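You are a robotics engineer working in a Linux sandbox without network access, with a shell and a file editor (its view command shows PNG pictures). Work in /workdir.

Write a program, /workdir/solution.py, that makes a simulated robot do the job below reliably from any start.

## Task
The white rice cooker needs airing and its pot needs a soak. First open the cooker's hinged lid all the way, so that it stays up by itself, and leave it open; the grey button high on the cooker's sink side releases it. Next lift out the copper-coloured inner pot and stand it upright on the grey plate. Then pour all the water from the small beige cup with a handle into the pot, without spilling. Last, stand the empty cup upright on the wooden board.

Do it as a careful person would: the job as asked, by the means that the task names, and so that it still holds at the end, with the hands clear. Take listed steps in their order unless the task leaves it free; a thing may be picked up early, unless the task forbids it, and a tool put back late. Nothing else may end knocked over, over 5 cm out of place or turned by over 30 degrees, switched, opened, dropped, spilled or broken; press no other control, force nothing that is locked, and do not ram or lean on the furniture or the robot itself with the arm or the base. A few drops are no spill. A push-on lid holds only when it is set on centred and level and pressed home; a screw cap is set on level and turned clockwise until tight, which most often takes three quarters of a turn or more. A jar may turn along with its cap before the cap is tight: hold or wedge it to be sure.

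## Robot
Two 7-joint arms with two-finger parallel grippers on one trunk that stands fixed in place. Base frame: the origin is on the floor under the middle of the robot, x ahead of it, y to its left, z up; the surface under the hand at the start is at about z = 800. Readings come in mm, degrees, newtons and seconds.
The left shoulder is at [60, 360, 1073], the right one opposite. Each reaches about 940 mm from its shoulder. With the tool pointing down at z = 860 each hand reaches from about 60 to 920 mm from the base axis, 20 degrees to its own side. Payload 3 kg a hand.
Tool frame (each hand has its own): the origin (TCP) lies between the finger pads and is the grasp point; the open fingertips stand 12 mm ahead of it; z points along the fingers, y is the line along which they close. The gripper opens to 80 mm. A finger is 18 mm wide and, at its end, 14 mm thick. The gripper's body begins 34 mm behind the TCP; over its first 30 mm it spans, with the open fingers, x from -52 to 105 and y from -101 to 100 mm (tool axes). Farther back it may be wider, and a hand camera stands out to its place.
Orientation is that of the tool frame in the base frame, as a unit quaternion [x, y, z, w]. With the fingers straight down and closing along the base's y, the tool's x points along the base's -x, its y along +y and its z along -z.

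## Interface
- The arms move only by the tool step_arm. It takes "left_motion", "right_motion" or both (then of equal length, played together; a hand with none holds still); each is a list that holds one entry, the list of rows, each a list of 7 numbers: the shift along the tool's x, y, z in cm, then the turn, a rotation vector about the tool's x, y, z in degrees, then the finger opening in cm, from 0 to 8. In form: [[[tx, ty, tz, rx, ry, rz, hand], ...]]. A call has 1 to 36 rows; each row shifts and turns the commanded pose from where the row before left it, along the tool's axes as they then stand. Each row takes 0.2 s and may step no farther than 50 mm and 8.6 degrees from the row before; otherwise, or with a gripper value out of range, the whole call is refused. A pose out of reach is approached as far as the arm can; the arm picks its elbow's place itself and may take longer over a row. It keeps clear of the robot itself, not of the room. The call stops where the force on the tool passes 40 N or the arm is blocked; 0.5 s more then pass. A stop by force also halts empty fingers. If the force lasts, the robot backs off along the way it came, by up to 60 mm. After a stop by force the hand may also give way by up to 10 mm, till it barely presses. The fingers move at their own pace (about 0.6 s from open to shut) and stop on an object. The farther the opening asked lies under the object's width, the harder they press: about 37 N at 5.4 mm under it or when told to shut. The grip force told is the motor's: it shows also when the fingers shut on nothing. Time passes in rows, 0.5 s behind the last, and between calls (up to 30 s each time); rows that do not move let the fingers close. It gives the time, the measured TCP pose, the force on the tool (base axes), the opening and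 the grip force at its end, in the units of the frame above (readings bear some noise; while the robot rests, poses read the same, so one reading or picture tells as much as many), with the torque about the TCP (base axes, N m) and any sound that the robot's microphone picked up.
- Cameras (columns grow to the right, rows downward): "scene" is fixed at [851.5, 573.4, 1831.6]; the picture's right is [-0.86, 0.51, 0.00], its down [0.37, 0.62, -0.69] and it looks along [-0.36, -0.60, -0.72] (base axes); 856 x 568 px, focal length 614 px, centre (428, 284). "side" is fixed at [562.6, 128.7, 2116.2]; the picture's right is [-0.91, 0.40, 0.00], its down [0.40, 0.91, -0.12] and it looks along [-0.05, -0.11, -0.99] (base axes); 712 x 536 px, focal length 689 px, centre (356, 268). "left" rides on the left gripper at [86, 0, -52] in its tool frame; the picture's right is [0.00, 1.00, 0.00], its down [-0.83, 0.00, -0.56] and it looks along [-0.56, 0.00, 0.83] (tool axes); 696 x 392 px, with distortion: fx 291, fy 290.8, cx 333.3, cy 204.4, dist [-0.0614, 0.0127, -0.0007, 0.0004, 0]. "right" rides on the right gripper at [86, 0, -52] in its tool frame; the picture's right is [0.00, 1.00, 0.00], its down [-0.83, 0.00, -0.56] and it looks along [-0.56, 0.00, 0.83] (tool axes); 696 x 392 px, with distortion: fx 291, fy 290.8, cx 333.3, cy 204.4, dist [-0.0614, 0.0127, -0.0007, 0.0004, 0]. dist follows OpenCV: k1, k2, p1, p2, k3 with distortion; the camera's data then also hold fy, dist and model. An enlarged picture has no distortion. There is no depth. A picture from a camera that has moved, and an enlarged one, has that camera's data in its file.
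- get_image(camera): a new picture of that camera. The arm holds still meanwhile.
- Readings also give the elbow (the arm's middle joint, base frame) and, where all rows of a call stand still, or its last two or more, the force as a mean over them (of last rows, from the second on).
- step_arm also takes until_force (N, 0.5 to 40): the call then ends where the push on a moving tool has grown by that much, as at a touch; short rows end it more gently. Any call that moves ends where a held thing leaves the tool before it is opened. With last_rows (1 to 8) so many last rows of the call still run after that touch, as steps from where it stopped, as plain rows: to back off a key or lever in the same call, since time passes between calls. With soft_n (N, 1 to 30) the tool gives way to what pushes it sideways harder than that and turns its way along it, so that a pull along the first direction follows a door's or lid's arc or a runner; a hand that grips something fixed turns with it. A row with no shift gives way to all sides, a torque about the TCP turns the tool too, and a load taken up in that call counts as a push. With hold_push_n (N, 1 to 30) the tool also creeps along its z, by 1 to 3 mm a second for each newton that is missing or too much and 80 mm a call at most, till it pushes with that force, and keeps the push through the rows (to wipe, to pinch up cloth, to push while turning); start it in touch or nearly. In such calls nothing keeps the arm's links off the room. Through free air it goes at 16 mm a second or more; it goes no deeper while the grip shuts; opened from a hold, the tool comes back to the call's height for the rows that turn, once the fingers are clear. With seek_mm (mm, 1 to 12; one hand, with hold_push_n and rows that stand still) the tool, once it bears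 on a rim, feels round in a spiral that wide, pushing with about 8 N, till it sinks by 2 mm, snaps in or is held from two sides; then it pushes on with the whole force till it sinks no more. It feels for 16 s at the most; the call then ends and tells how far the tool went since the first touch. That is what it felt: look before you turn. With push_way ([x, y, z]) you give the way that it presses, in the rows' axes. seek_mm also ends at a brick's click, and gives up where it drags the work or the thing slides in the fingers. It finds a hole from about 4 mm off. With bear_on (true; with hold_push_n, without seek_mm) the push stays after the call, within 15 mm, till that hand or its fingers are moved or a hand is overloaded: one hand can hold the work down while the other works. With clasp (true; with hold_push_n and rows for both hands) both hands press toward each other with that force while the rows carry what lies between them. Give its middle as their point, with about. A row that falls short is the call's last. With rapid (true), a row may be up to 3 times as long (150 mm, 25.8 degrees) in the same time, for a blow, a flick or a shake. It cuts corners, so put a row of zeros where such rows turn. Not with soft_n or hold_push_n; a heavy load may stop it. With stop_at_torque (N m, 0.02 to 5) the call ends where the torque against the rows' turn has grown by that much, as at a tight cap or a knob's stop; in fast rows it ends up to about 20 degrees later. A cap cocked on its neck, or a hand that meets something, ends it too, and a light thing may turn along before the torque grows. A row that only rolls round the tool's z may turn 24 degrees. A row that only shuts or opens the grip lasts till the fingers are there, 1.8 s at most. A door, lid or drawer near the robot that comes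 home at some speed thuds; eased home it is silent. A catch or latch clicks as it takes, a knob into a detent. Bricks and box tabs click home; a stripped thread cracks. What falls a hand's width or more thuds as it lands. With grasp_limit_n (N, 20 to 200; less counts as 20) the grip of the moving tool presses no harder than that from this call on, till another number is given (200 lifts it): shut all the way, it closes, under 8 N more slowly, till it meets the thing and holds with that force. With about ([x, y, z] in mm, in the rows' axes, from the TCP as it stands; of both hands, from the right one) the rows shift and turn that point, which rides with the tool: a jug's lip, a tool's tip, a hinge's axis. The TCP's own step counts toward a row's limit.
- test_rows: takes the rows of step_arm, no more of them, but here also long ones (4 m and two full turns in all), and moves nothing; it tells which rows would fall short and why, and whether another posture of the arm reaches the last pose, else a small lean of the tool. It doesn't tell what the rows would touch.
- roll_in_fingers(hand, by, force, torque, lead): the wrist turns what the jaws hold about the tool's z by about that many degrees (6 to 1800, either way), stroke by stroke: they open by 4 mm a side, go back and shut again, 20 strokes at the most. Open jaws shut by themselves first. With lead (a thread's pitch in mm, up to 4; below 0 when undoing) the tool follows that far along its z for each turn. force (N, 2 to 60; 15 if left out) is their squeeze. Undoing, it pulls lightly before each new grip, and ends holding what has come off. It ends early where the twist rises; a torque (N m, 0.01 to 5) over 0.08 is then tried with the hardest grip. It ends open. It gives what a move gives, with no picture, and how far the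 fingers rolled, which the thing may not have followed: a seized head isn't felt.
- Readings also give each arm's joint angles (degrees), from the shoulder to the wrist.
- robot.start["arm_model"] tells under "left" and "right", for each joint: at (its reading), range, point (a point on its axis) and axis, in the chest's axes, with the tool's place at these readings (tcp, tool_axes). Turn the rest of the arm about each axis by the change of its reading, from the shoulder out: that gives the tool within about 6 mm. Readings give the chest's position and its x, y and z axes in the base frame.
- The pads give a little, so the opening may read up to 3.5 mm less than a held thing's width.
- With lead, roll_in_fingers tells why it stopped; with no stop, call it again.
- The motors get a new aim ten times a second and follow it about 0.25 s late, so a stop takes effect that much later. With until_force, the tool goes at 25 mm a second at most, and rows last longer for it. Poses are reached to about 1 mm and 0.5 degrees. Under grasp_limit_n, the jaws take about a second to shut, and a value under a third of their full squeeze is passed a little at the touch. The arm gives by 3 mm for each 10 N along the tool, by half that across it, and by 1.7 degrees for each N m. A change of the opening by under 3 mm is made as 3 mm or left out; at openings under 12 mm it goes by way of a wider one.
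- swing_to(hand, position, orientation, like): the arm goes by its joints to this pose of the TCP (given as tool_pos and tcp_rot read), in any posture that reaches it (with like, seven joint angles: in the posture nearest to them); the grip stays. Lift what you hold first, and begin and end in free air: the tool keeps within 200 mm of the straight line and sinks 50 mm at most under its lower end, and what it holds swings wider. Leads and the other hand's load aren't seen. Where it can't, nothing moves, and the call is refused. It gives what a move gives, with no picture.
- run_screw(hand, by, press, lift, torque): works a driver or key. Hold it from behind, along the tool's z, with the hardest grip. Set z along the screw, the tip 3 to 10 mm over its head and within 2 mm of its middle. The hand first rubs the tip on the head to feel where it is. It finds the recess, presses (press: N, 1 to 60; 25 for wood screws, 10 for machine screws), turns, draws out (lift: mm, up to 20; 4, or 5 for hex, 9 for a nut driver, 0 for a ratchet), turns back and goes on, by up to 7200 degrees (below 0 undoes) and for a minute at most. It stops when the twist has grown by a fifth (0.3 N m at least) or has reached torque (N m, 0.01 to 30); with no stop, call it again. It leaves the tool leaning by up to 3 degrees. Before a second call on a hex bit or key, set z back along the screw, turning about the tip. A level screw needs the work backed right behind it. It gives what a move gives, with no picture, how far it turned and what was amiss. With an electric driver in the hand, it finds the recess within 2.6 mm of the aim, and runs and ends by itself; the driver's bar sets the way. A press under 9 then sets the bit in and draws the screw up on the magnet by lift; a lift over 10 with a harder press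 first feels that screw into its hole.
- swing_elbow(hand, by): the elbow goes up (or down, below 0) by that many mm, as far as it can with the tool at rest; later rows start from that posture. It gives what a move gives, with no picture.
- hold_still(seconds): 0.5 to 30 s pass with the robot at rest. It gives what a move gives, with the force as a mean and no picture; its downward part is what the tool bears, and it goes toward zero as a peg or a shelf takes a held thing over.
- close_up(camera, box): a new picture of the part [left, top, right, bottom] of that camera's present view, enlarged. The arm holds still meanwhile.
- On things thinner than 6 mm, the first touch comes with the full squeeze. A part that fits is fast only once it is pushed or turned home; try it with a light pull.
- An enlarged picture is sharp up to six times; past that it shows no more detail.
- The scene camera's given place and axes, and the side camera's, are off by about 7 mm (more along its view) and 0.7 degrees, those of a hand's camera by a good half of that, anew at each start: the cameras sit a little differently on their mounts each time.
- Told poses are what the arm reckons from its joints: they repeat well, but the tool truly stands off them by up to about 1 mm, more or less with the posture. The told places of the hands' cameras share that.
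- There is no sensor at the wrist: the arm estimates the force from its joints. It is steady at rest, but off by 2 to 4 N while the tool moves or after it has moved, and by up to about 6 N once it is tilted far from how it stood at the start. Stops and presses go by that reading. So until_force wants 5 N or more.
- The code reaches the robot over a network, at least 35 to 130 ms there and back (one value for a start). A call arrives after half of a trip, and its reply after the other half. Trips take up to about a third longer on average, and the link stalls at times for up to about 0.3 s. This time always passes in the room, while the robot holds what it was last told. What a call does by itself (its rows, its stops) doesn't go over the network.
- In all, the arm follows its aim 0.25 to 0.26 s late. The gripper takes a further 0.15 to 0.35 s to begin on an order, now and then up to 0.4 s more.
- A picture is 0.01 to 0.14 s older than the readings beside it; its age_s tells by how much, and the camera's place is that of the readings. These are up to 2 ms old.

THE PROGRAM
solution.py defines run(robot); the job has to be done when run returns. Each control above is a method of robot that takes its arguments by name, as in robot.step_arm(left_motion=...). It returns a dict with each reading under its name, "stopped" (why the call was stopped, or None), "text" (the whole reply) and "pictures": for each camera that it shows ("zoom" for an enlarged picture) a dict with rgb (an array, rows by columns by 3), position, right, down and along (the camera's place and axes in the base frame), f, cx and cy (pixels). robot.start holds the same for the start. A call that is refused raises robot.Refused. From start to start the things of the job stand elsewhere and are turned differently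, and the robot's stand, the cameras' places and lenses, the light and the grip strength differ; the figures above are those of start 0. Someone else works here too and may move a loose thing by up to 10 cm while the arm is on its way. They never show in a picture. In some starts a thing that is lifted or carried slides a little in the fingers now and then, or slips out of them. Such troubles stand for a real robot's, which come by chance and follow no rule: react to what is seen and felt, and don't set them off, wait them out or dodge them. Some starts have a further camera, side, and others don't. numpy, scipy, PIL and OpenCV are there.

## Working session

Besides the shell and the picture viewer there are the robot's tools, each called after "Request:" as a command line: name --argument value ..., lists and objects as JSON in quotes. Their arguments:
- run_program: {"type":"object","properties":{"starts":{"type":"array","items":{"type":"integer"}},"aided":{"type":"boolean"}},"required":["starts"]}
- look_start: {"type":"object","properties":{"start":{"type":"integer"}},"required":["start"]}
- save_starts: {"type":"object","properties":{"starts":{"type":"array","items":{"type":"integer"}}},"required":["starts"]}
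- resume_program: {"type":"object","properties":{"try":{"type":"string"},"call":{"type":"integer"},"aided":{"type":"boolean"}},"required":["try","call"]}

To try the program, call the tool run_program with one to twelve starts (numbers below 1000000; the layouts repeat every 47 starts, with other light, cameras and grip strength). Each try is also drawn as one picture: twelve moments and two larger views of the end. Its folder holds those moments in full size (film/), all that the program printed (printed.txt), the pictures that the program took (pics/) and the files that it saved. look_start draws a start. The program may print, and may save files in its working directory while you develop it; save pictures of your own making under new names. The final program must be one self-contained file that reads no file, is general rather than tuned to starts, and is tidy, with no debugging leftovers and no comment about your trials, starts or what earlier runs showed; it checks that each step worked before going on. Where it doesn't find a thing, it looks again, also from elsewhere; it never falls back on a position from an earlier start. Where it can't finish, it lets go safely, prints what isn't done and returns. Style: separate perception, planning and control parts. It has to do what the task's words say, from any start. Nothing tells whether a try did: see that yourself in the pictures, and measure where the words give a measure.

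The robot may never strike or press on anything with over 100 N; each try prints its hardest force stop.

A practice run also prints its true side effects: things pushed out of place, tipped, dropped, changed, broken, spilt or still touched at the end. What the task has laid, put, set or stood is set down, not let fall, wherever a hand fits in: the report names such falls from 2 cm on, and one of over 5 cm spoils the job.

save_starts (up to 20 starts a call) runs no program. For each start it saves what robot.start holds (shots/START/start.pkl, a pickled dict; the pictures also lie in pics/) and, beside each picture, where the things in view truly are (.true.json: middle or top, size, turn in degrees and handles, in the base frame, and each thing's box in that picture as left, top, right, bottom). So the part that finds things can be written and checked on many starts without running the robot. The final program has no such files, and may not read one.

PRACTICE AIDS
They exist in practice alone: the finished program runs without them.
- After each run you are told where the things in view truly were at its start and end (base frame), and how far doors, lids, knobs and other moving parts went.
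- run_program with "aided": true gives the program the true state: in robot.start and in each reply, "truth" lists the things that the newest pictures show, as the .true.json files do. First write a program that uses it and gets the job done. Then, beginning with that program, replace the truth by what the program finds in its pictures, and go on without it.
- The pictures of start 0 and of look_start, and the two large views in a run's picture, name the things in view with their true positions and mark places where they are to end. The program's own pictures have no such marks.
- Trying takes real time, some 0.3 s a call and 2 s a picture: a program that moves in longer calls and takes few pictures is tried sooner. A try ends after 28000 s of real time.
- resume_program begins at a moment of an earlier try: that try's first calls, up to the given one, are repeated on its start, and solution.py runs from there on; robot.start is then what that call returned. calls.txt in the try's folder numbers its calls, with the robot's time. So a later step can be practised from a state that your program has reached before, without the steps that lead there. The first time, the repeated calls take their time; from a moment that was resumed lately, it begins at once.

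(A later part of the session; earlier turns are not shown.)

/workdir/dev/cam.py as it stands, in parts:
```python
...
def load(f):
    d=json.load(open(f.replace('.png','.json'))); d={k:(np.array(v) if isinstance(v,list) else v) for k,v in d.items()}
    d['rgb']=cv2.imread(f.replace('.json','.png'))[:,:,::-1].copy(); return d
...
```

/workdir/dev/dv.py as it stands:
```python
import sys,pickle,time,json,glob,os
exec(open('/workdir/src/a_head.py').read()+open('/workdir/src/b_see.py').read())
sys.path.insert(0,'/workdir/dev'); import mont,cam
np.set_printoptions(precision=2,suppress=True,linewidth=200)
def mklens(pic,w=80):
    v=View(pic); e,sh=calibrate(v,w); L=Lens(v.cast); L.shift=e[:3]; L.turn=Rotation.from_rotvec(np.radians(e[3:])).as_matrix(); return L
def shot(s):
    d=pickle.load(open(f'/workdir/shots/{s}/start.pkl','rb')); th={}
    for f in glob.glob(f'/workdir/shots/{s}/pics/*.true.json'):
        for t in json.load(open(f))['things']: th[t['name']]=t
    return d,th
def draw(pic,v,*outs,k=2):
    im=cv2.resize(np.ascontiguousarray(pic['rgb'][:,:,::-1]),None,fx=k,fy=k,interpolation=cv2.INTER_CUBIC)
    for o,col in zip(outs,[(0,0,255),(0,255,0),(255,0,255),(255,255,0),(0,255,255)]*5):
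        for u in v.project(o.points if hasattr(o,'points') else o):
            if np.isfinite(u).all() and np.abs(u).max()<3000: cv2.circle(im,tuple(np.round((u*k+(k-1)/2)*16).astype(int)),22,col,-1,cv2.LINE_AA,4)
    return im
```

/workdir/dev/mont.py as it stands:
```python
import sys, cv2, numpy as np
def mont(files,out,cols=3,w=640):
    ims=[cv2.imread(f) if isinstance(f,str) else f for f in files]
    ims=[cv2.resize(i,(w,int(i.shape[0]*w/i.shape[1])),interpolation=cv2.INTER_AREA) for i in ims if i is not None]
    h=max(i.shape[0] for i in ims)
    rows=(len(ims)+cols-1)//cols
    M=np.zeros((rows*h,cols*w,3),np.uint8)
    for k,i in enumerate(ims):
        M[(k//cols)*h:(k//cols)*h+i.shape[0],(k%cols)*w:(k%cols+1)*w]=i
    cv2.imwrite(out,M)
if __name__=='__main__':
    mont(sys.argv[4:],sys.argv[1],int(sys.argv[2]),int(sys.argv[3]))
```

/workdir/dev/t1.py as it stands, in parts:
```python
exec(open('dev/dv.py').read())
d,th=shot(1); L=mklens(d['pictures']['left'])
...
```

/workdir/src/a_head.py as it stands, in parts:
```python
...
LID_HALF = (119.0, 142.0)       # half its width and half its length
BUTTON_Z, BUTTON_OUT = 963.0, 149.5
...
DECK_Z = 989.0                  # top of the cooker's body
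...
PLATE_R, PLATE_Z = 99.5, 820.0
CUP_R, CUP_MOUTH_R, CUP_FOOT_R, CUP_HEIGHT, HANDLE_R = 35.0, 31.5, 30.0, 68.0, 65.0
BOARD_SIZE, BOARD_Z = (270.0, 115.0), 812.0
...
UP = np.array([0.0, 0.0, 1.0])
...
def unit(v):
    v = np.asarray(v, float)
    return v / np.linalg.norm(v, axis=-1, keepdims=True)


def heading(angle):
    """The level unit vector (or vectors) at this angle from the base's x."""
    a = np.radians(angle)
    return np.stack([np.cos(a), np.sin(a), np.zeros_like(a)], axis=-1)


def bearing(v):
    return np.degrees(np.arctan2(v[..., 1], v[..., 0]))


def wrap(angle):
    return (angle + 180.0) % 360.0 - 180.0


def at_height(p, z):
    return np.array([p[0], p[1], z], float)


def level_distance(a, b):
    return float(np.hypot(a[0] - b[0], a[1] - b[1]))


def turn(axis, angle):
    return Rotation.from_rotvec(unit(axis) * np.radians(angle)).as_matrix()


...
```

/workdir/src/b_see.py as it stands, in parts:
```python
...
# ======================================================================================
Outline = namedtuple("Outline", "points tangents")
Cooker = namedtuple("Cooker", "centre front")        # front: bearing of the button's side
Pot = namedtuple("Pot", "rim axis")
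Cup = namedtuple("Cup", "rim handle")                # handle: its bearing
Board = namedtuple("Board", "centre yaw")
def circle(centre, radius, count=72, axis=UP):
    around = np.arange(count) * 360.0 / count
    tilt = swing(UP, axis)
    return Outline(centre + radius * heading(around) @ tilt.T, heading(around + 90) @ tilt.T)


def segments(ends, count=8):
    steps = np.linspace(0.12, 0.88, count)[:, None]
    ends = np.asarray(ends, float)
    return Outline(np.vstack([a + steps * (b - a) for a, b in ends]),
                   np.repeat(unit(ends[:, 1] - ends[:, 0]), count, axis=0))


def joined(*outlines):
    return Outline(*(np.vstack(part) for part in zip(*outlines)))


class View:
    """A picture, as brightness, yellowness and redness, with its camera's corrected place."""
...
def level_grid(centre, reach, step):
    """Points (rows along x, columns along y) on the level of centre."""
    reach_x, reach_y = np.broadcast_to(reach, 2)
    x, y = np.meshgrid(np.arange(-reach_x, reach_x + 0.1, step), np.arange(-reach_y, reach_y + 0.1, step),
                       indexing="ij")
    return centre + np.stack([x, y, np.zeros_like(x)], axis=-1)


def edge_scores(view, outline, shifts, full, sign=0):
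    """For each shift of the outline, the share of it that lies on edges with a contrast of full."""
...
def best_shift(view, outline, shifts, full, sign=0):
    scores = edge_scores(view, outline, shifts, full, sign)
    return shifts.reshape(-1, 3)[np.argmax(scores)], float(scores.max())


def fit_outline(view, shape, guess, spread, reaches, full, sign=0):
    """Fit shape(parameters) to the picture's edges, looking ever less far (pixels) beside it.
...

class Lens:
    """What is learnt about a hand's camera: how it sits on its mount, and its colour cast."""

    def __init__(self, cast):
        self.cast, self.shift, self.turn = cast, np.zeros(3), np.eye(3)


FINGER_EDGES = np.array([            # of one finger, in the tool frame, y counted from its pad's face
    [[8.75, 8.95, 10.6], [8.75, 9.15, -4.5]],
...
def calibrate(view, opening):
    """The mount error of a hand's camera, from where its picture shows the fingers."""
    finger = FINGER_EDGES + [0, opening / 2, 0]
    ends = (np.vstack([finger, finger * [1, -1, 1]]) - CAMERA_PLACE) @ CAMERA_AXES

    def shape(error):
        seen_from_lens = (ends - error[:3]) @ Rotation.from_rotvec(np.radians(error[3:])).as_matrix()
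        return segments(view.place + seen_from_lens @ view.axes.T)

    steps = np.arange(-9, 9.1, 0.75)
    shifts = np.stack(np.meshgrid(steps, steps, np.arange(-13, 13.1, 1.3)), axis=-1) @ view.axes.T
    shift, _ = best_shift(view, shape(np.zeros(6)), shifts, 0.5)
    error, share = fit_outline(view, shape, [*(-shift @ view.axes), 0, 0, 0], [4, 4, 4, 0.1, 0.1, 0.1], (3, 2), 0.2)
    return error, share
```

View /workdir/out/m.png

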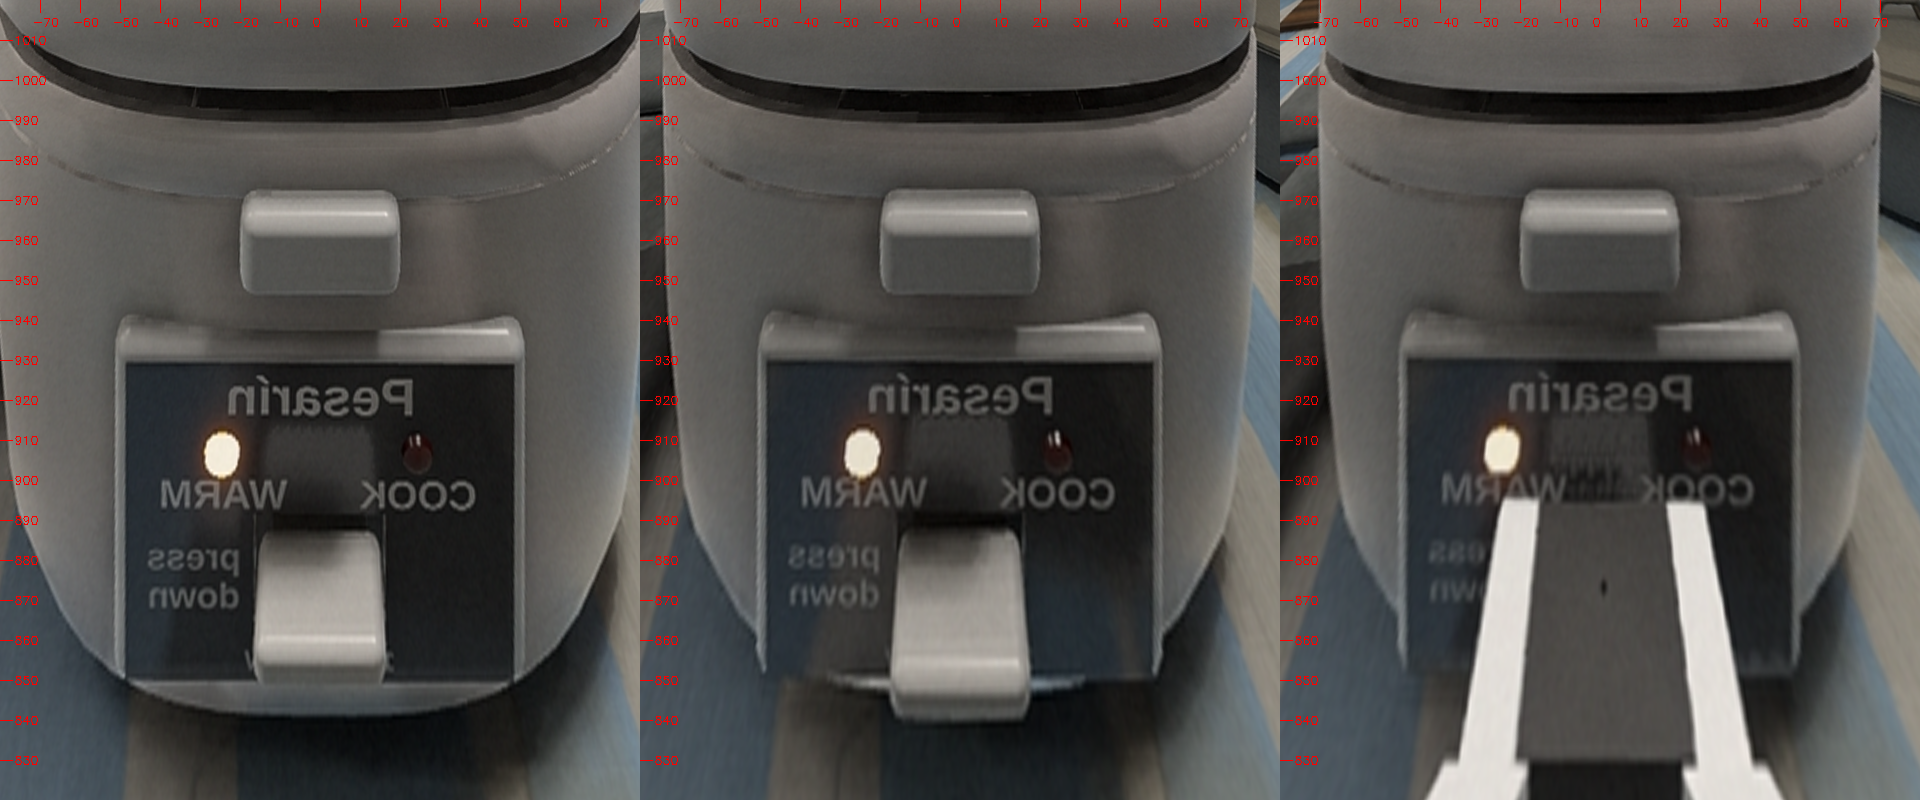

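View /workdir/out/m2.png

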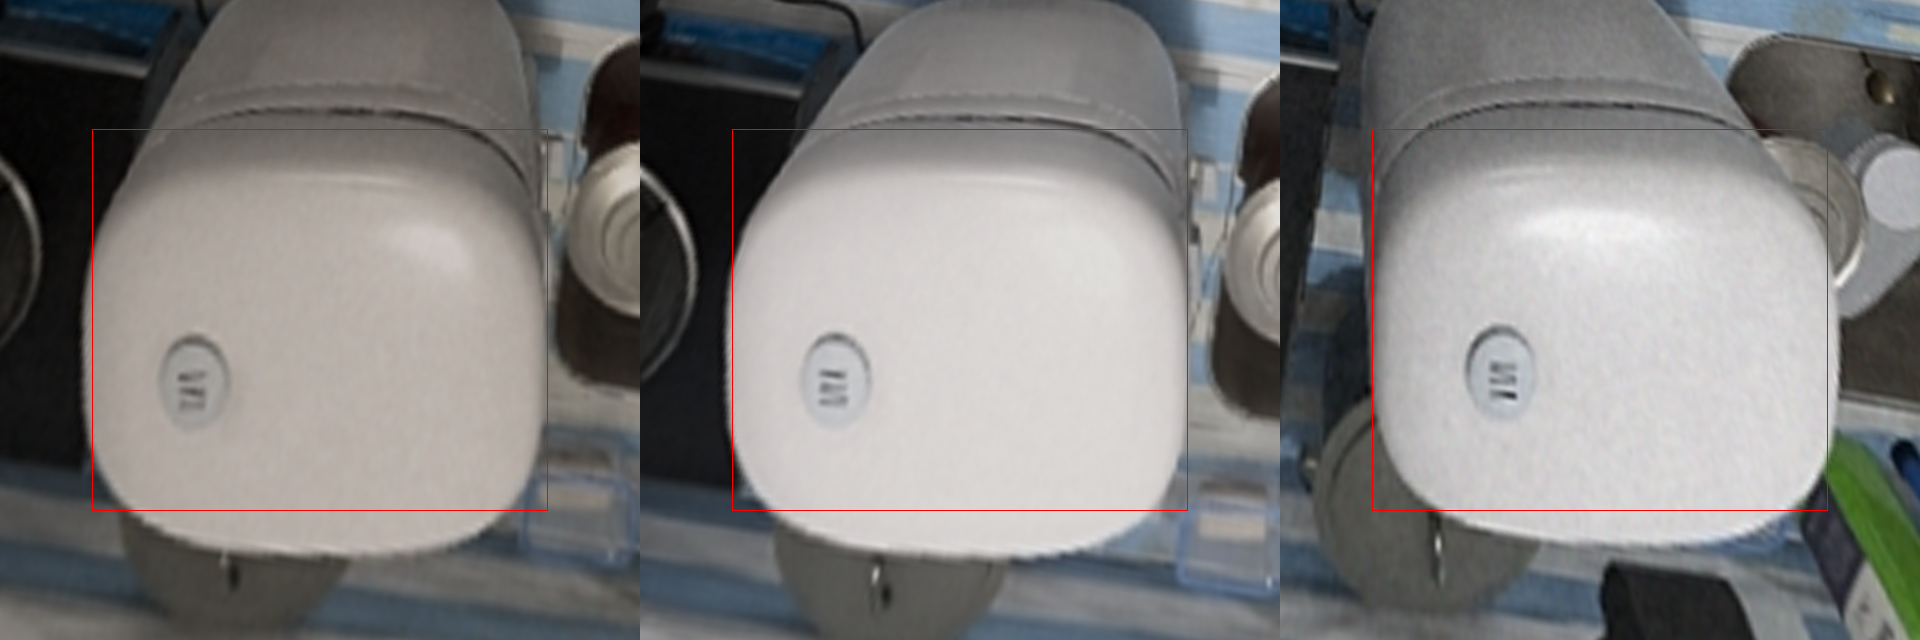

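```bash
cd /workdir; python3 - <<'EOF'
s=open('src/b_see.py').read()
a=s.index("class Lens:")
b=s.index("FINGER_EDGES = ")
s=s[:a]+s[b:]
s=s.replace('''Outline = namedtuple("Outline", "points tangents")
''','''Outline = namedtuple("Outline", "points tangents")
Lens = namedtuple("Lens", "cast shift turn")         # a hand camera's colour cast and mount error
''')
s=s.replace('''    return error, share
''','''    if share < 0.4:
        return None
    return Lens(view.cast, error[:3], Rotation.from_rotvec(np.radians(error[3:])).as_matrix())
''')
s+='''def silhouette(view, points, count=80):
    """The outline that a convex body with these points on it has in a view."""
    rays = (points - view.place) @ view.axes
    flat = rays[:, :2] / np.maximum(rays[:, 2:], 1.0)
    loop = cv2.convexHull((flat * 1000).astype(np.float32), returnPoints=False).ravel()
    loop = np.append(loop, loop[0])
    run = np.concatenate([[0], np.cumsum(np.linalg.norm(np.diff(flat[loop], axis=0), axis=1))])
    stations = np.linspace(0, run[-1], count, endpoint=False)
    on_loop = np.column_stack([np.interp(stations, run, points[loop, k]) for k in range(3)])
    piece = np.searchsorted(run, stations, side="right") - 1
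    return Outline(on_loop, unit(points[loop[piece + 1]] - points[loop[piece]]))


def moved(outline, pivot, x, y, yaw):
    """An outline turned about the upright through pivot, and shifted."""
    spin = turn(UP, yaw)
    return Outline((outline.points - pivot) @ spin.T + pivot + [x, y, 0], outline.tangents @ spin.T)


def on_cooker(cooker, points):
    """Base-frame places of points given as (across, toward the front, height) on the cooker."""
    return at_height(cooker.centre, 0) + np.asarray(points, float) @ turn(UP, cooker.front - 90).T


def lid_ring(scale, z):
    around = heading(np.arange(0, 360, 5.0))[:, :2]
    ring = scale * np.array(LID_HALF) * np.sign(around) * np.abs(around) ** 0.6
    return np.column_stack([ring, np.full(len(ring), z)])


SHUT_LID = np.vstack([lid_ring(*ring) for ring in ((1.0, 992), (0.985, 1020), (0.93, 1032), (0.75, 1040))])


def find_cooker(view):
    """The shut cooker: a wide white patch with the lid's outline."""
    grid = level_grid(np.array([800.0, 50.0, 1030.0]), (400, 600), 8)
    colours = np.nan_to_num(view.colours(grid), nan=-1.0)
    white = np.minimum(colours[..., 0], 0.1) - 2 * np.abs(colours[..., 1:]).sum(axis=-1)
    white = cv2.blur(np.maximum(white, -0.6), (25, 21))
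    guess = grid[np.unravel_index(white.argmax(), white.shape)]
    shifts = level_grid(np.zeros(3), 48, 4)
    options = []
    for front in range(42, 140, 6):                  # the sink, and so the button, is on the robot's left
        outline = silhouette(view, on_cooker(Cooker(guess, front), SHUT_LID))
        shift, score = best_shift(view, outline, shifts, 0.2)
        options.append((score, front, guess + shift))
    _, front, centre = max(options, key=lambda option: option[0])
    outline = silhouette(view, on_cooker(Cooker(centre, front), SHUT_LID))
    (x, y, yaw), share = fit_outline(view, lambda v: moved(outline, centre, *v), [0, 0, 0], [10, 10, 5], (4, 2), 0.12)
    return Cooker(at_height(centre + [x, y, 0], DECK_Z), front + yaw) if share > 0.45 else None


def find_front(view, cooker):
    """The cooker, placed exactly by its button and by the dark panel below it."""
    def outlines(front):
        here = Cooker(cooker.centre, front)
        panel = segments(on_cooker(here, [[[-48.5, 143.5, 855], [-48.5, 143.5, 930]],
                                          [[-48.5, 143.5, 930], [48.5, 143.5, 930]],
                                          [[48.5, 143.5, 930], [48.5, 143.5, 855]]]), 14)
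        button = segments(on_cooker(here, [[[-19.5, 147, 953], [-19.5, 147, 972]],
                                           [[-19.5, 144, 972.5], [19.5, 144, 972.5]],
                                           [[19.5, 147, 972], [19.5, 147, 953]],
                                           [[19.5, 149, 953], [-19.5, 149, 953]]]), 6)
        return panel, button

    shifts = level_grid(np.zeros(3), 40, 1.25)
    options = [(*best_shift(view, joined(*outlines(front)), shifts, 0.25), front)
               for front in cooker.front + np.arange(-8, 8.1, 4)]
    shift, _, front = max(options, key=lambda option: option[1])
    panel, button = outlines(front)
    pivot = on_cooker(Cooker(cooker.centre, front), [0, BUTTON_OUT, 0])
    found, share = fit_outline(view, lambda v: moved(joined(panel, button), pivot, *v), [*shift[:2], 0],
                               [5, 5, 3], (3, 2), 0.15)
    button_seen = edge_scores(view, moved(button, pivot, *found), np.zeros(3), 0.06)[0]
    if share < 0.45 or button_seen < 0.4:
        return None
    front += found[2]
    return Cooker(at_height(pivot + [*found[:2], 0] - BUTTON_OUT * heading(front), DECK_Z), front)


def find_circle(view, near, radius, reach, full, sign=0):
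    """The middle of the best level circle at the height of near, and the share of it that shows."""
    for step in (max(1.0, reach / 40), 1.0):
        shift, _ = best_shift(view, circle(near, radius, 48), level_grid(np.zeros(3), reach, step), full, sign)
        near, reach = near + shift, 2 * step
    found, share = fit_outline(view, lambda v: circle(near + [*v, 0], radius), [0, 0], [5, 5], (3, 1.5), full, sign)
    return near + [*found, 0], share


def find_plate(view, near, reach):
    """The plate's middle: a circle of its size that is plain grey inside."""
    grid = level_grid(at_height(near, PLATE_Z), reach, 4).reshape(-1, 3)
    scores = edge_scores(view, circle(np.zeros(3), PLATE_R, 48), grid, 0.12)
    for _ in range(6):
        guess = grid[scores.argmax()]
        scores[np.linalg.norm(grid - guess, axis=1) < 40] = 0
        centre, share = find_circle(view, guess, PLATE_R, 6, 0.12)
        inside = view.colours(np.vstack([circle(centre, r).points for r in (35, 60, 85)]))
        inside = inside[np.isfinite(inside[:, 0])]
        if share > 0.3 and len(inside) > 100:
            grey = (np.abs(inside[:, 1:]).max(axis=1) < 0.09) & (inside[:, 0] > -1.1)
            if grey.mean() > 0.7:
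                return centre
    return None


def beige(colours):
    """How much each colour is that of the cup, from 0 to 1."""
    brightness, yellow, red = np.moveaxis(np.nan_to_num(colours), -1, 0)
    return np.clip((yellow - 0.04) / 0.08, 0, 1) * (yellow < 0.42) * (np.abs(red - 0.05) < 0.13) * (brightness > -1.3)


def cup_outline(view, rim):
    """Both edges of the cup's rim, and its two sides as this view shows them."""
    toward = bearing(view.place - rim)
    height = view.place[2] - rim[2]
    sight = (CUP_R + height * (CUP_R - CUP_FOOT_R) / CUP_HEIGHT) / max(level_distance(view.place, rim), 1.0)
    parts = [circle(rim, CUP_R, 48), circle(rim, CUP_MOUTH_R, 24)]
    if sight < 0.8:
        sides = heading(toward + np.degrees(np.arccos(sight)) * np.array([1, -1]))
        parts.append(segments([[rim + CUP_R * side, rim + CUP_FOOT_R * side - CUP_HEIGHT * UP] for side in sides]))
    return joined(*parts)


def find_cup(view, near, reach):
    """The upright cup whose rim is at the height of near: a beige ring, and where its handle points."""
    grid = level_grid(near, reach, 4).reshape(-1, 1, 3)
    ring = circle(np.zeros(3), CUP_R - 2, 24).points
    outside = circle(np.zeros(3), CUP_R + 16, 24).points
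    scores = beige(view.colours(grid + ring)).mean(axis=1) - 0.6 * beige(view.colours(grid + outside)).mean(axis=1)
    options = []
    for _ in range(3):
        guess = grid[scores.argmax(), 0]
        scores[np.linalg.norm(grid[:, 0] - guess, axis=1) < 40] = -1
        for spread, step in ((24, 2.0), (3, 0.5)):
            shift, score = best_shift(view, cup_outline(view, guess), level_grid(np.zeros(3), spread, step), 0.2)
            guess = guess + shift
        options.append((score, beige(view.colours(guess + ring)).mean(), guess))
    score, colour, rim = max(options, key=lambda option: option[0] * option[1])
    if score < 0.4 or colour < 0.5:
        return None
    ways = np.arange(0, 360, 2.0)
    loop = np.array([[44, -7], [50, -8], [56, -12], [60, -18], [62, -26]])
    handles = rim + heading(ways)[:, None] * loop[:, :1] + UP * loop[:, 1:]
    beside = 11 * heading(ways + 90)[:, None]
    stands_out = (2 * beige(view.colours(handles)) - beige(view.colours(handles + beside))
                  - beige(view.colours(handles - beside))).mean(axis=1)
    stands_out = sum(np.roll(stands_out, k) for k in range(-2, 3)) / 10
    return Cup(rim, float(ways[stands_out.argmax()]) if stands_out.max() > 0.25 else None)


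def brown(colours):
    colours = np.nan_to_num(colours)
    return (colours[..., 1] > 0.2) & (colours[..., 2] > 0.11) & (colours[..., 0] < -0.2)


def find_board(view, near, reach):
    """The board: a brown rectangle of its size."""
    step = 3.0
    grid = level_grid(at_height(near, BOARD_Z), reach, step)
    mask = brown(view.colours(grid)).astype(np.uint8)
    mask = cv2.morphologyEx(cv2.morphologyEx(mask, cv2.MORPH_CLOSE, np.ones((5, 5))), cv2.MORPH_OPEN, np.ones((5, 5)))
    for contour in cv2.findContours(mask, cv2.RETR_EXTERNAL, cv2.CHAIN_APPROX_NONE)[0]:
        corners = grid[0, 0, :2] + step * cv2.boxPoints(cv2.minAreaRect(contour))[:, ::-1]
        short, long = sorted([corners[1] - corners[0], corners[2] - corners[1]], key=np.linalg.norm)
        size = np.linalg.norm([long, short], axis=1)
        if np.abs(size - BOARD_SIZE).max() < 22 and cv2.contourArea(contour) * step ** 2 > 0.6 * size.prod():
            return Board(at_height(corners.mean(axis=0), BOARD_Z), float(bearing(long)))
    return None


'''
open('src/b_see.py','w').write(s)
s=open('dev/dv.py').read()
s=s.replace("v=View(pic); e,sh=calibrate(v,w); L=Lens(v.cast); L.shift=e[:3]; L.turn=Rotation.from_rotvec(np.radians(e[3:])).as_matrix(); return L","return calibrate(View(pic),w)")
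open('dev/dv.py','w').write(s)
EOF
cat > dev/t2.py <<'EOF'
exec(open('dev/dv.py').read())
ims=[]
for s in range(20):
  d,th=shot(s)
  for k in ('left','right'):
    p=d['pictures'][k]; v=View(p,mklens(p)); t=time.time()
    c=find_cooker(v); pl=find_plate(v,np.array([400,0,0.]),(250,550)); cu=find_cup(v,np.array([400,0,868.]),(250,550)); b=find_board(v,np.array([450,-100,0.]),(400,650))
    T=lambda n:np.array(th[n]['centre'])
    cy=th['cup']['yaw']; cc=T('cup')-15*heading(cy)
    print(s,k,'cook',c and ((c.centre-T('rice cooker lid'))[:2],round(c.front-99,1)),'plate',None if pl is None else (pl-T('side plate'))[:2],'cup',cu and ((cu.rim-cc)[:2],cu.handle and round(wrap(cu.handle-cy))),'board',b and ((b.centre-T('wooden board'))[:2],round(wrap(2*(b.yaw-th['wooden board']['yaw']))/2)),round(time.time()-t,1))
    if c and s<3: ims.append(draw(p,v,silhouette(v,on_cooker(c,SHUT_LID))))
mont.mont(ims,'out/m.png',2,960)
d,th=shot(1); L=mklens(d['pictures']['left'])
for f in ('002_start1/pics/006_left','002_start1/pics/007_zoom','002_start1/pics/010_left','003_start1/pics/012_left'):
    p=cam.load(f'runs/{f}.png'); print(find_front(View(p,L),Cooker(np.array([780,100,989.]),95)))
EOF
python3 dev/t2.py | sed 's/array//g;s/np.float64//g'
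```

```text
0 left cook (([-15.78,   1.85]), (-0.1)) plate [-9.11 -0.85] cup (([-8.  ,  1.49]), 2) board (([-11.71,   6.36]), 1) 0.7
0 right cook (([-6.55, -5.41]), (-1.6)) plate [-0.12 -6.35] cup (([-3.  , -5.51]), -2) board (([-6.09, -4.15]), 0) 0.6
1 left cook (([-4.36, -0.27]), (-2.0)) plate [ 0.29 -2.26] cup (([-0.61,  0.67]), -1) board (([-0.76,  2.94]), 0) 0.6
1 right cook (([-6.25,  2.26]), (0.5)) plate None cup (([-2.11, -2.33]), 3) board (([-1.33,  3.24]), 0) 0.8
2 left cook (([-1.69, -0.46]), (-1.1)) plate None cup None board (([-2.75,  4.4 ]), 0) 0.7
2 right cook (([-8.9 , -4.26]), (-1.2)) plate None cup None board (([-8.95, -3.38]), 0) 0.7
3 left cook (([-0.7 ,  0.33]), (-1.7)) plate None cup (([287.19, 442.36]), -71) board (([1.27, 3.7 ]), 1) 0.8
3 right cook (([-3.55,  1.98]), (-0.3)) plate None cup (([307.69, 362.36]), 87) board (([0.44, 0.4 ]), 1) 0.7
4 left cook (([-1.12,  3.28]), (-2.3)) plate [ 224.02 -232.54] cup (([2.11, 5.44]), -6) board (([1.28, 7.66]), 0) 0.7
4 right cook (([-9.89,  2.  ]), (-1.4)) plate None cup None board (([-7.23,  1.17]), 0) 0.8
5 left cook (([-0.99, -1.36]), (-1.8)) plate None cup None board (([-1.76,  2.59]), 0) 0.8
5 right cook (([-10.84,   4.72]), (-1.1)) plate [-5.8   0.19] cup None board (([-7.19,  3.85]), 1) 0.6
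6 left cook (([-6.4 , -0.28]), (-2.2)) plate None cup (([-2.05,  0.63]), -2) board (([-4.56,  4.16]), 0) 0.7
6 right cook (([-6.7,  1.8]), (-1.2)) plate [-1.5  -0.67] cup (([-2.55,  0.13]), 0) board (([-1.58,  1.41]), 0) 0.6
7 left cook (([-1.02, -1.19]), (-1.8)) plate [ 1.87 -1.51] cup None board (([2.44, 0.8 ]), -1) 0.7
7 right cook (([-6.8 ,  2.23]), (-1.6)) plate None cup (([-2.46, -1.05]), None) board (([-0.58, -0.07]), 0) 0.7
8 left cook (([-3.27,  1.37]), (-1.5)) plate None cup None board (([0.52, 9.96]), 0) 0.8
8 right cook (([-1.15,  2.29]), (-1.6)) plate None cup (([0.2, 0.6]), -2) board (([1.15, 2.44]), -1) 0.7
9 left cook (([-3.1 ,  2.11]), (-1.5)) plate None cup (([0.32, 3.15]), -1) board (([-1.8 ,  8.94]), 1) 0.8
9 right cook (([-4.12,  0.15]), (-1.0)) plate [ 0.64 -1.58] cup (([-0.18, -0.35]), -1) board (([-2.85,  1.39]), 1) 0.6
10 left cook (([-11.68,  -1.22]), (-2.9)) plate [-6.07 -2.38] cup (([-5.79, -0.08]), -4) board (([-7.33, -0.  ]), 0) 0.7
10 right cook (([-3.6 , -4.05]), (-0.8)) plate [ 1.76 -6.3 ] cup (([-0.79, -4.08]), 118) board (([ 0.92, -6.46]), 1) 0.7
11 left cook (([ 3.15, -2.36]), (-0.8)) plate [ 6.1  -2.12] cup (([ 6.73, -0.32]), 0) board (([ 9.72, -1.76]), -1) 0.6
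11 right cook (([-7.83, -0.7 ]), (-0.5)) plate [-2.68 -2.24] cup (([-1.77, -2.32]), 0) board (([0.67, 0.68]), 0) 0.6
12 left cook (([-5.11,  2.72]), (-2.7)) plate [-1.61  0.01] cup (([290.93, 627.08]), -178) board (([0.21, 6.42]), 1) 0.7
12 right cook (([-2.03,  2.32]), (-1.9)) plate None cup (([323.93, 568.08]), -164) board None 0.8
13 left cook (([-15.5 ,   1.26]), (-2.0)) plate [-6.87 -0.19] cup (([-7.66,  0.59]), 3) board (([-13.95,   5.62]), 1) 0.6
13 right cook (([-0.93, -0.6 ]), (-2.4)) plate [3.88 4.18] cup (([1.34, 1.09]), None) board (([-4.09,  3.85]), 0) 0.6
14 left cook (([ 0.74, -0.92]), (-1.2)) plate None cup None board None 0.8
14 right cook (([-8.22, -2.19]), (-0.8)) plate [-2.3  -3.14] cup None board (([-4.77, -0.73]), 0) 0.7
15 left cook (([-1.3 ,  2.95]), (-1.8)) plate [1.55 0.68] cup (([2.82, 3.85]), 3) board (([0. , 6.5]), 1) 0.8
15 right cook (([-6.9 , -3.69]), (-0.8)) plate [-1.6  -2.09] cup None board (([-4.5, -2.5]), 1) 0.7
16 left cook (([-0.94,  0.01]), (-3.0)) plate [1.57 1.7 ] cup None board (([-1.57,  2.75]), 0) 0.6
16 right cook (([-4.72,  5.8 ]), (-1.2)) plate None cup None board (([-0.15,  0.32]), 0) 0.8
17 left cook (([-1.09,  2.09]), (-1.7)) plate [ 237.22 -289.37] cup None board (([0.67, 4.95]), 1) 0.7
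17 right cook (([-0.54, -1.04]), (0.3)) plate None cup None board (([-0.61, -1.08]), 0) 0.7
18 left cook (([-9.18,  0.13]), (-2.7)) plate [-3.3  -0.44] cup (([-4.54,  1.95]), None) board (([-5.56,  4.4 ]), 1) 0.6
18 right cook (([-12.78,   0.98]), (-0.8)) plate None cup (([-7.04, -2.55]), 2) board (([-6.39,  1.15]), 1) 0.7
19 left cook (([-3.95,  3.6 ]), (-2.1)) plate [-0.03  0.92] cup None board (([2. , 3.5]), 1) 0.6
19 right cook (([-5.22,  3.84]), (-1.5)) plate [-0.43  5.7 ] cup None board (([-4. ,  6.5]), 1) 0.6
Cooker(centre=([767.62, 111.48, 989.  ]), front=(99.29472928684244))
Cooker(centre=([766.88, 111.32, 989.  ]), front=(99.07830312124354))
Cooker(centre=([767.17, 110.54, 989.  ]), front=(99.10186549222021))
Cooker(centre=([766.11, 110.32, 989.  ]), front=(98.70409080591271))
```

View /workdir/out/m.png

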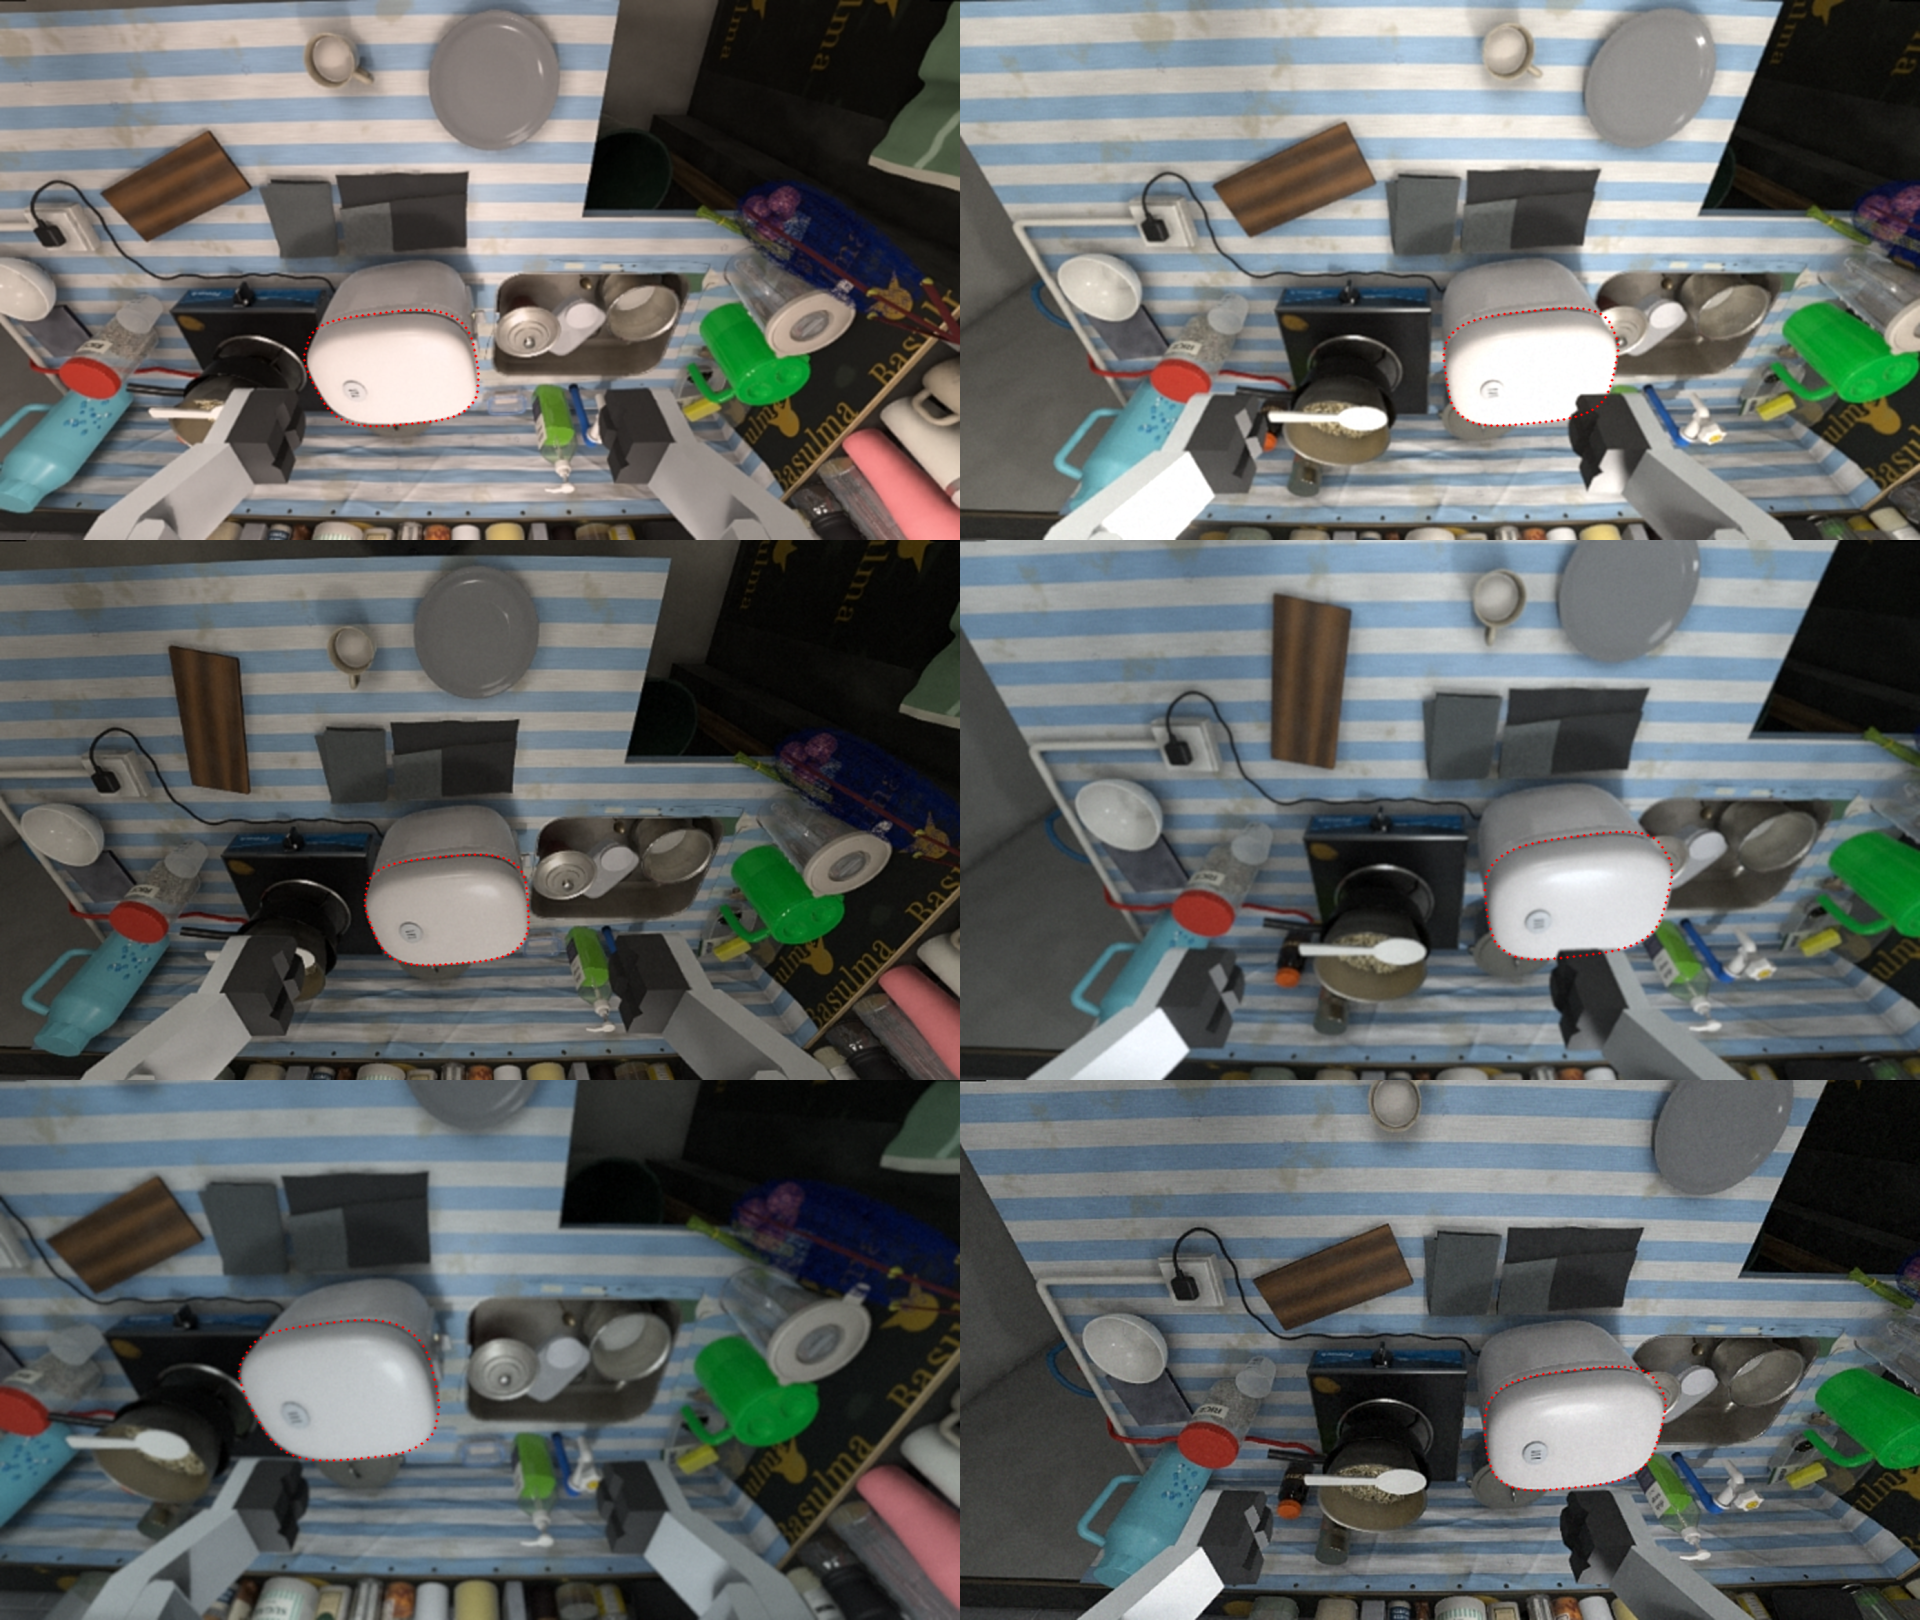

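```bash
cd /workdir/runs; python3 ../dev/mont.py ../out/m.png 3 640 004_start1/pics/030_left.png 004_start1/pics/036_left.png 012_start1/pics/033_left.png 012_start1/pics/041_right.png 012_start1/pics/047_left.png 012_start1/pics/049_right.png 012_start1/pics/053_left.png 012_start1/pics/058_left.png 013_start1/pics/070_left.png 013_start1/pics/079_left.png 013_start1/pics/082_right.png 013_start1/pics/090_left.png; cut -c1-230 012_start1/printed.txt | head -40
```

```text
 err 1.3/0.2 left t 26.2 p [ 600.5  278.9 1199.5] z [0.0, 0.0, -1.0] F [ 2.3 -0.2 -2. ] M [0.04, 0.31, 0.03] w 29.9 g 0.0 q [38.1, -3.5, -28.6, 103.2, -1.8, 79.8, 9.7] el [126.0, 358.0, 1393.0] stop None None
 err 1.1/0.5 left t 30.6 p [ 698.   176.2 1106.8] z [-0.01, 0.0, -1.0] F [ 0.1  0.2 -1.8] M [-0.01, 0.03, 0.04] w 29.9 g 0.0 q [33.5, 21.2, -21.2, 85.9, 7.7, 74.7, -121.2] el [231.7, 282.0, 1340.0] stop None None
every row is in reach
every row is in reach
every row is in reach
every row is in reach
 err 0.4/0.3 right t 33.0 p [ 419.7 -200.2 1249.8] z [-0.0, -0.0, -1.0] F [-0.1  1.5  0.2] M [-0.18, 0.09, 0.2] w 24.1 g 0.1 q [18.4, -29.0, 4.1, 121.2, 2.0, 87.9, 21.7] el [-19.0, -379.9, 1389.0] stop None None
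 err 1.5/0.2 right t 36.8 p [ 574.1    7.7 1096.7] z [0.8, 0.42, -0.42] F [-1.6  2.   1.8] M [0.13, 0.04, -0.35] w 24.1 g 0.1 q [75.0, 9.9, -35.1, 137.4, 17.5, -30.4, 85.1] el [137.1, -256.0, 1373.0] stop None None
 err 0.7/0.2 left t 38.1 p [ 697.6  175.2 1008.6] z [-0.01, 0.0, -1.0] F [ 1.3 -1.2 -0.8] M [0.21, 0.15, 0.11] w 29.9 g 0.1 q [34.4, 24.9, -21.3, 95.4, 9.9, 61.9, -122.4] el [244.3, 269.9, 1326.9] stop None None
 err 7.0/0.2 left t 41.7 p [697.7 175.1 993. ] z [-0.01, 0.0, -1.0] F [ 1.2  0.2 -0.4] M [0.0, 0.12, 0.03] w 29.9 g 0.1 q [34.0, 25.8, -20.8, 96.3, 10.1, 60.1, -122.5] el [248.0, 268.9, 1324.3] stop stopped in row 15 (left hand): 
hand left t 43.5 p [697.9 175.2 993.1] z [-0.01, 0.0, -1.0] F [ 2.2  0.9 -0.8] M [-0.06, 0.09, 0.08] w 11.5 g 37.7 q [34.0, 25.8, -20.8, 96.3, 10.2, 60.1, -122.5] el [248.0, 268.9, 1324.3] stop None None
 err 1.2/0.1 left t 46.4 p [ 699.   174.8 1047.9] z [-0.0, 0.0, -1.0] F [ 2.8 -2.  -6.4] M [0.04, -0.05, 0.03] w 11.2 g 36.7 q [33.6, 22.9, -20.7, 92.2, 8.4, 66.7, -121.4] el [238.1, 276.9, 1333.8] stop None None
      inner pot {'centre': [762.0, 113.0, 973.0], 'yaw': -93.0, 'tilt': 5, 'foot_top_z': [902.0, 1045.0]}
 err 0.5/0.1 right t 47.8 p [ 643.1   45.6 1041.1] z [0.8, 0.42, -0.42] F [-0.7  2.7  0.8] M [0.03, -0.05, -0.24] w 24.1 g 0.0 q [61.1, 27.3, -27.0, 122.1, 5.6, -30.7, 99.7] el [194.0, -194.0, 1320.0] stop None None
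 err 0.6/0.2 right t 51.3 p [ 676.5   63.  1038.4] z [0.8, 0.42, -0.42] F [0.3 3.2 0.1] M [-0.01, 0.03, -0.18] w 24.1 g 0.0 q [57.0, 32.1, -24.4, 113.8, 3.9, -27.5, 101.3] el [214.9, -184.0, 1301.0] stop None None
hand right t 53.4 p [ 676.4   63.3 1038.8] z [0.8, 0.43, -0.41] F [-0.8  3.9  1.2] M [0.4, -0.35, -0.52] w 6.8 g 37.5 q [56.5, 32.3, -23.9, 113.8, 3.9, -28.5, 101.9] el [216.1, -185.0, 1300.1] stop None None
      inner pot {'centre': [762.0, 112.0, 974.0], 'yaw': -92.0, 'tilt': 4, 'foot_top_z': [904.0, 1043.0]}
 left t 53.4 p [ 699.1  175.3 1047.4] z [-0.0, -0.0, -1.0] F [ 3.  -1.  -6.1] M [-0.1, -0.03, 0.19] w 11.2 g 36.9 q [33.4, 22.9, -20.5, 92.2, 8.9, 66.6, -121.6] el [238.1, 276.9, 1333.8] stop None None
hand left t 55.9 p [ 699.4  175.4 1047.3] z [-0.01, -0.01, -1.0] F [ 0.6 -0.1 -1.4] M [0.0, 0.09, 0.16] w 30.2 g 0.0 q [33.2, 23.1, -20.4, 92.0, 9.3, 66.9, -121.7] el [239.1, 277.0, 1332.9] stop None None
      inner pot {'centre': [763.0, 109.0, 967.0], 'yaw': -93.0, 'tilt': 6, 'foot_top_z': [894.0, 1040.0]}
 right t 55.9 p [ 677.7   63.9 1036.6] z [0.8, 0.43, -0.41] F [ 5.   7.2 -0.3] M [0.14, -0.37, -0.45] w 5.8 g 37.5 q [56.6, 32.7, -24.0, 113.4, 3.8, -28.3, 101.6] el [217.1, -183.0, 1298.0] stop None None
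```

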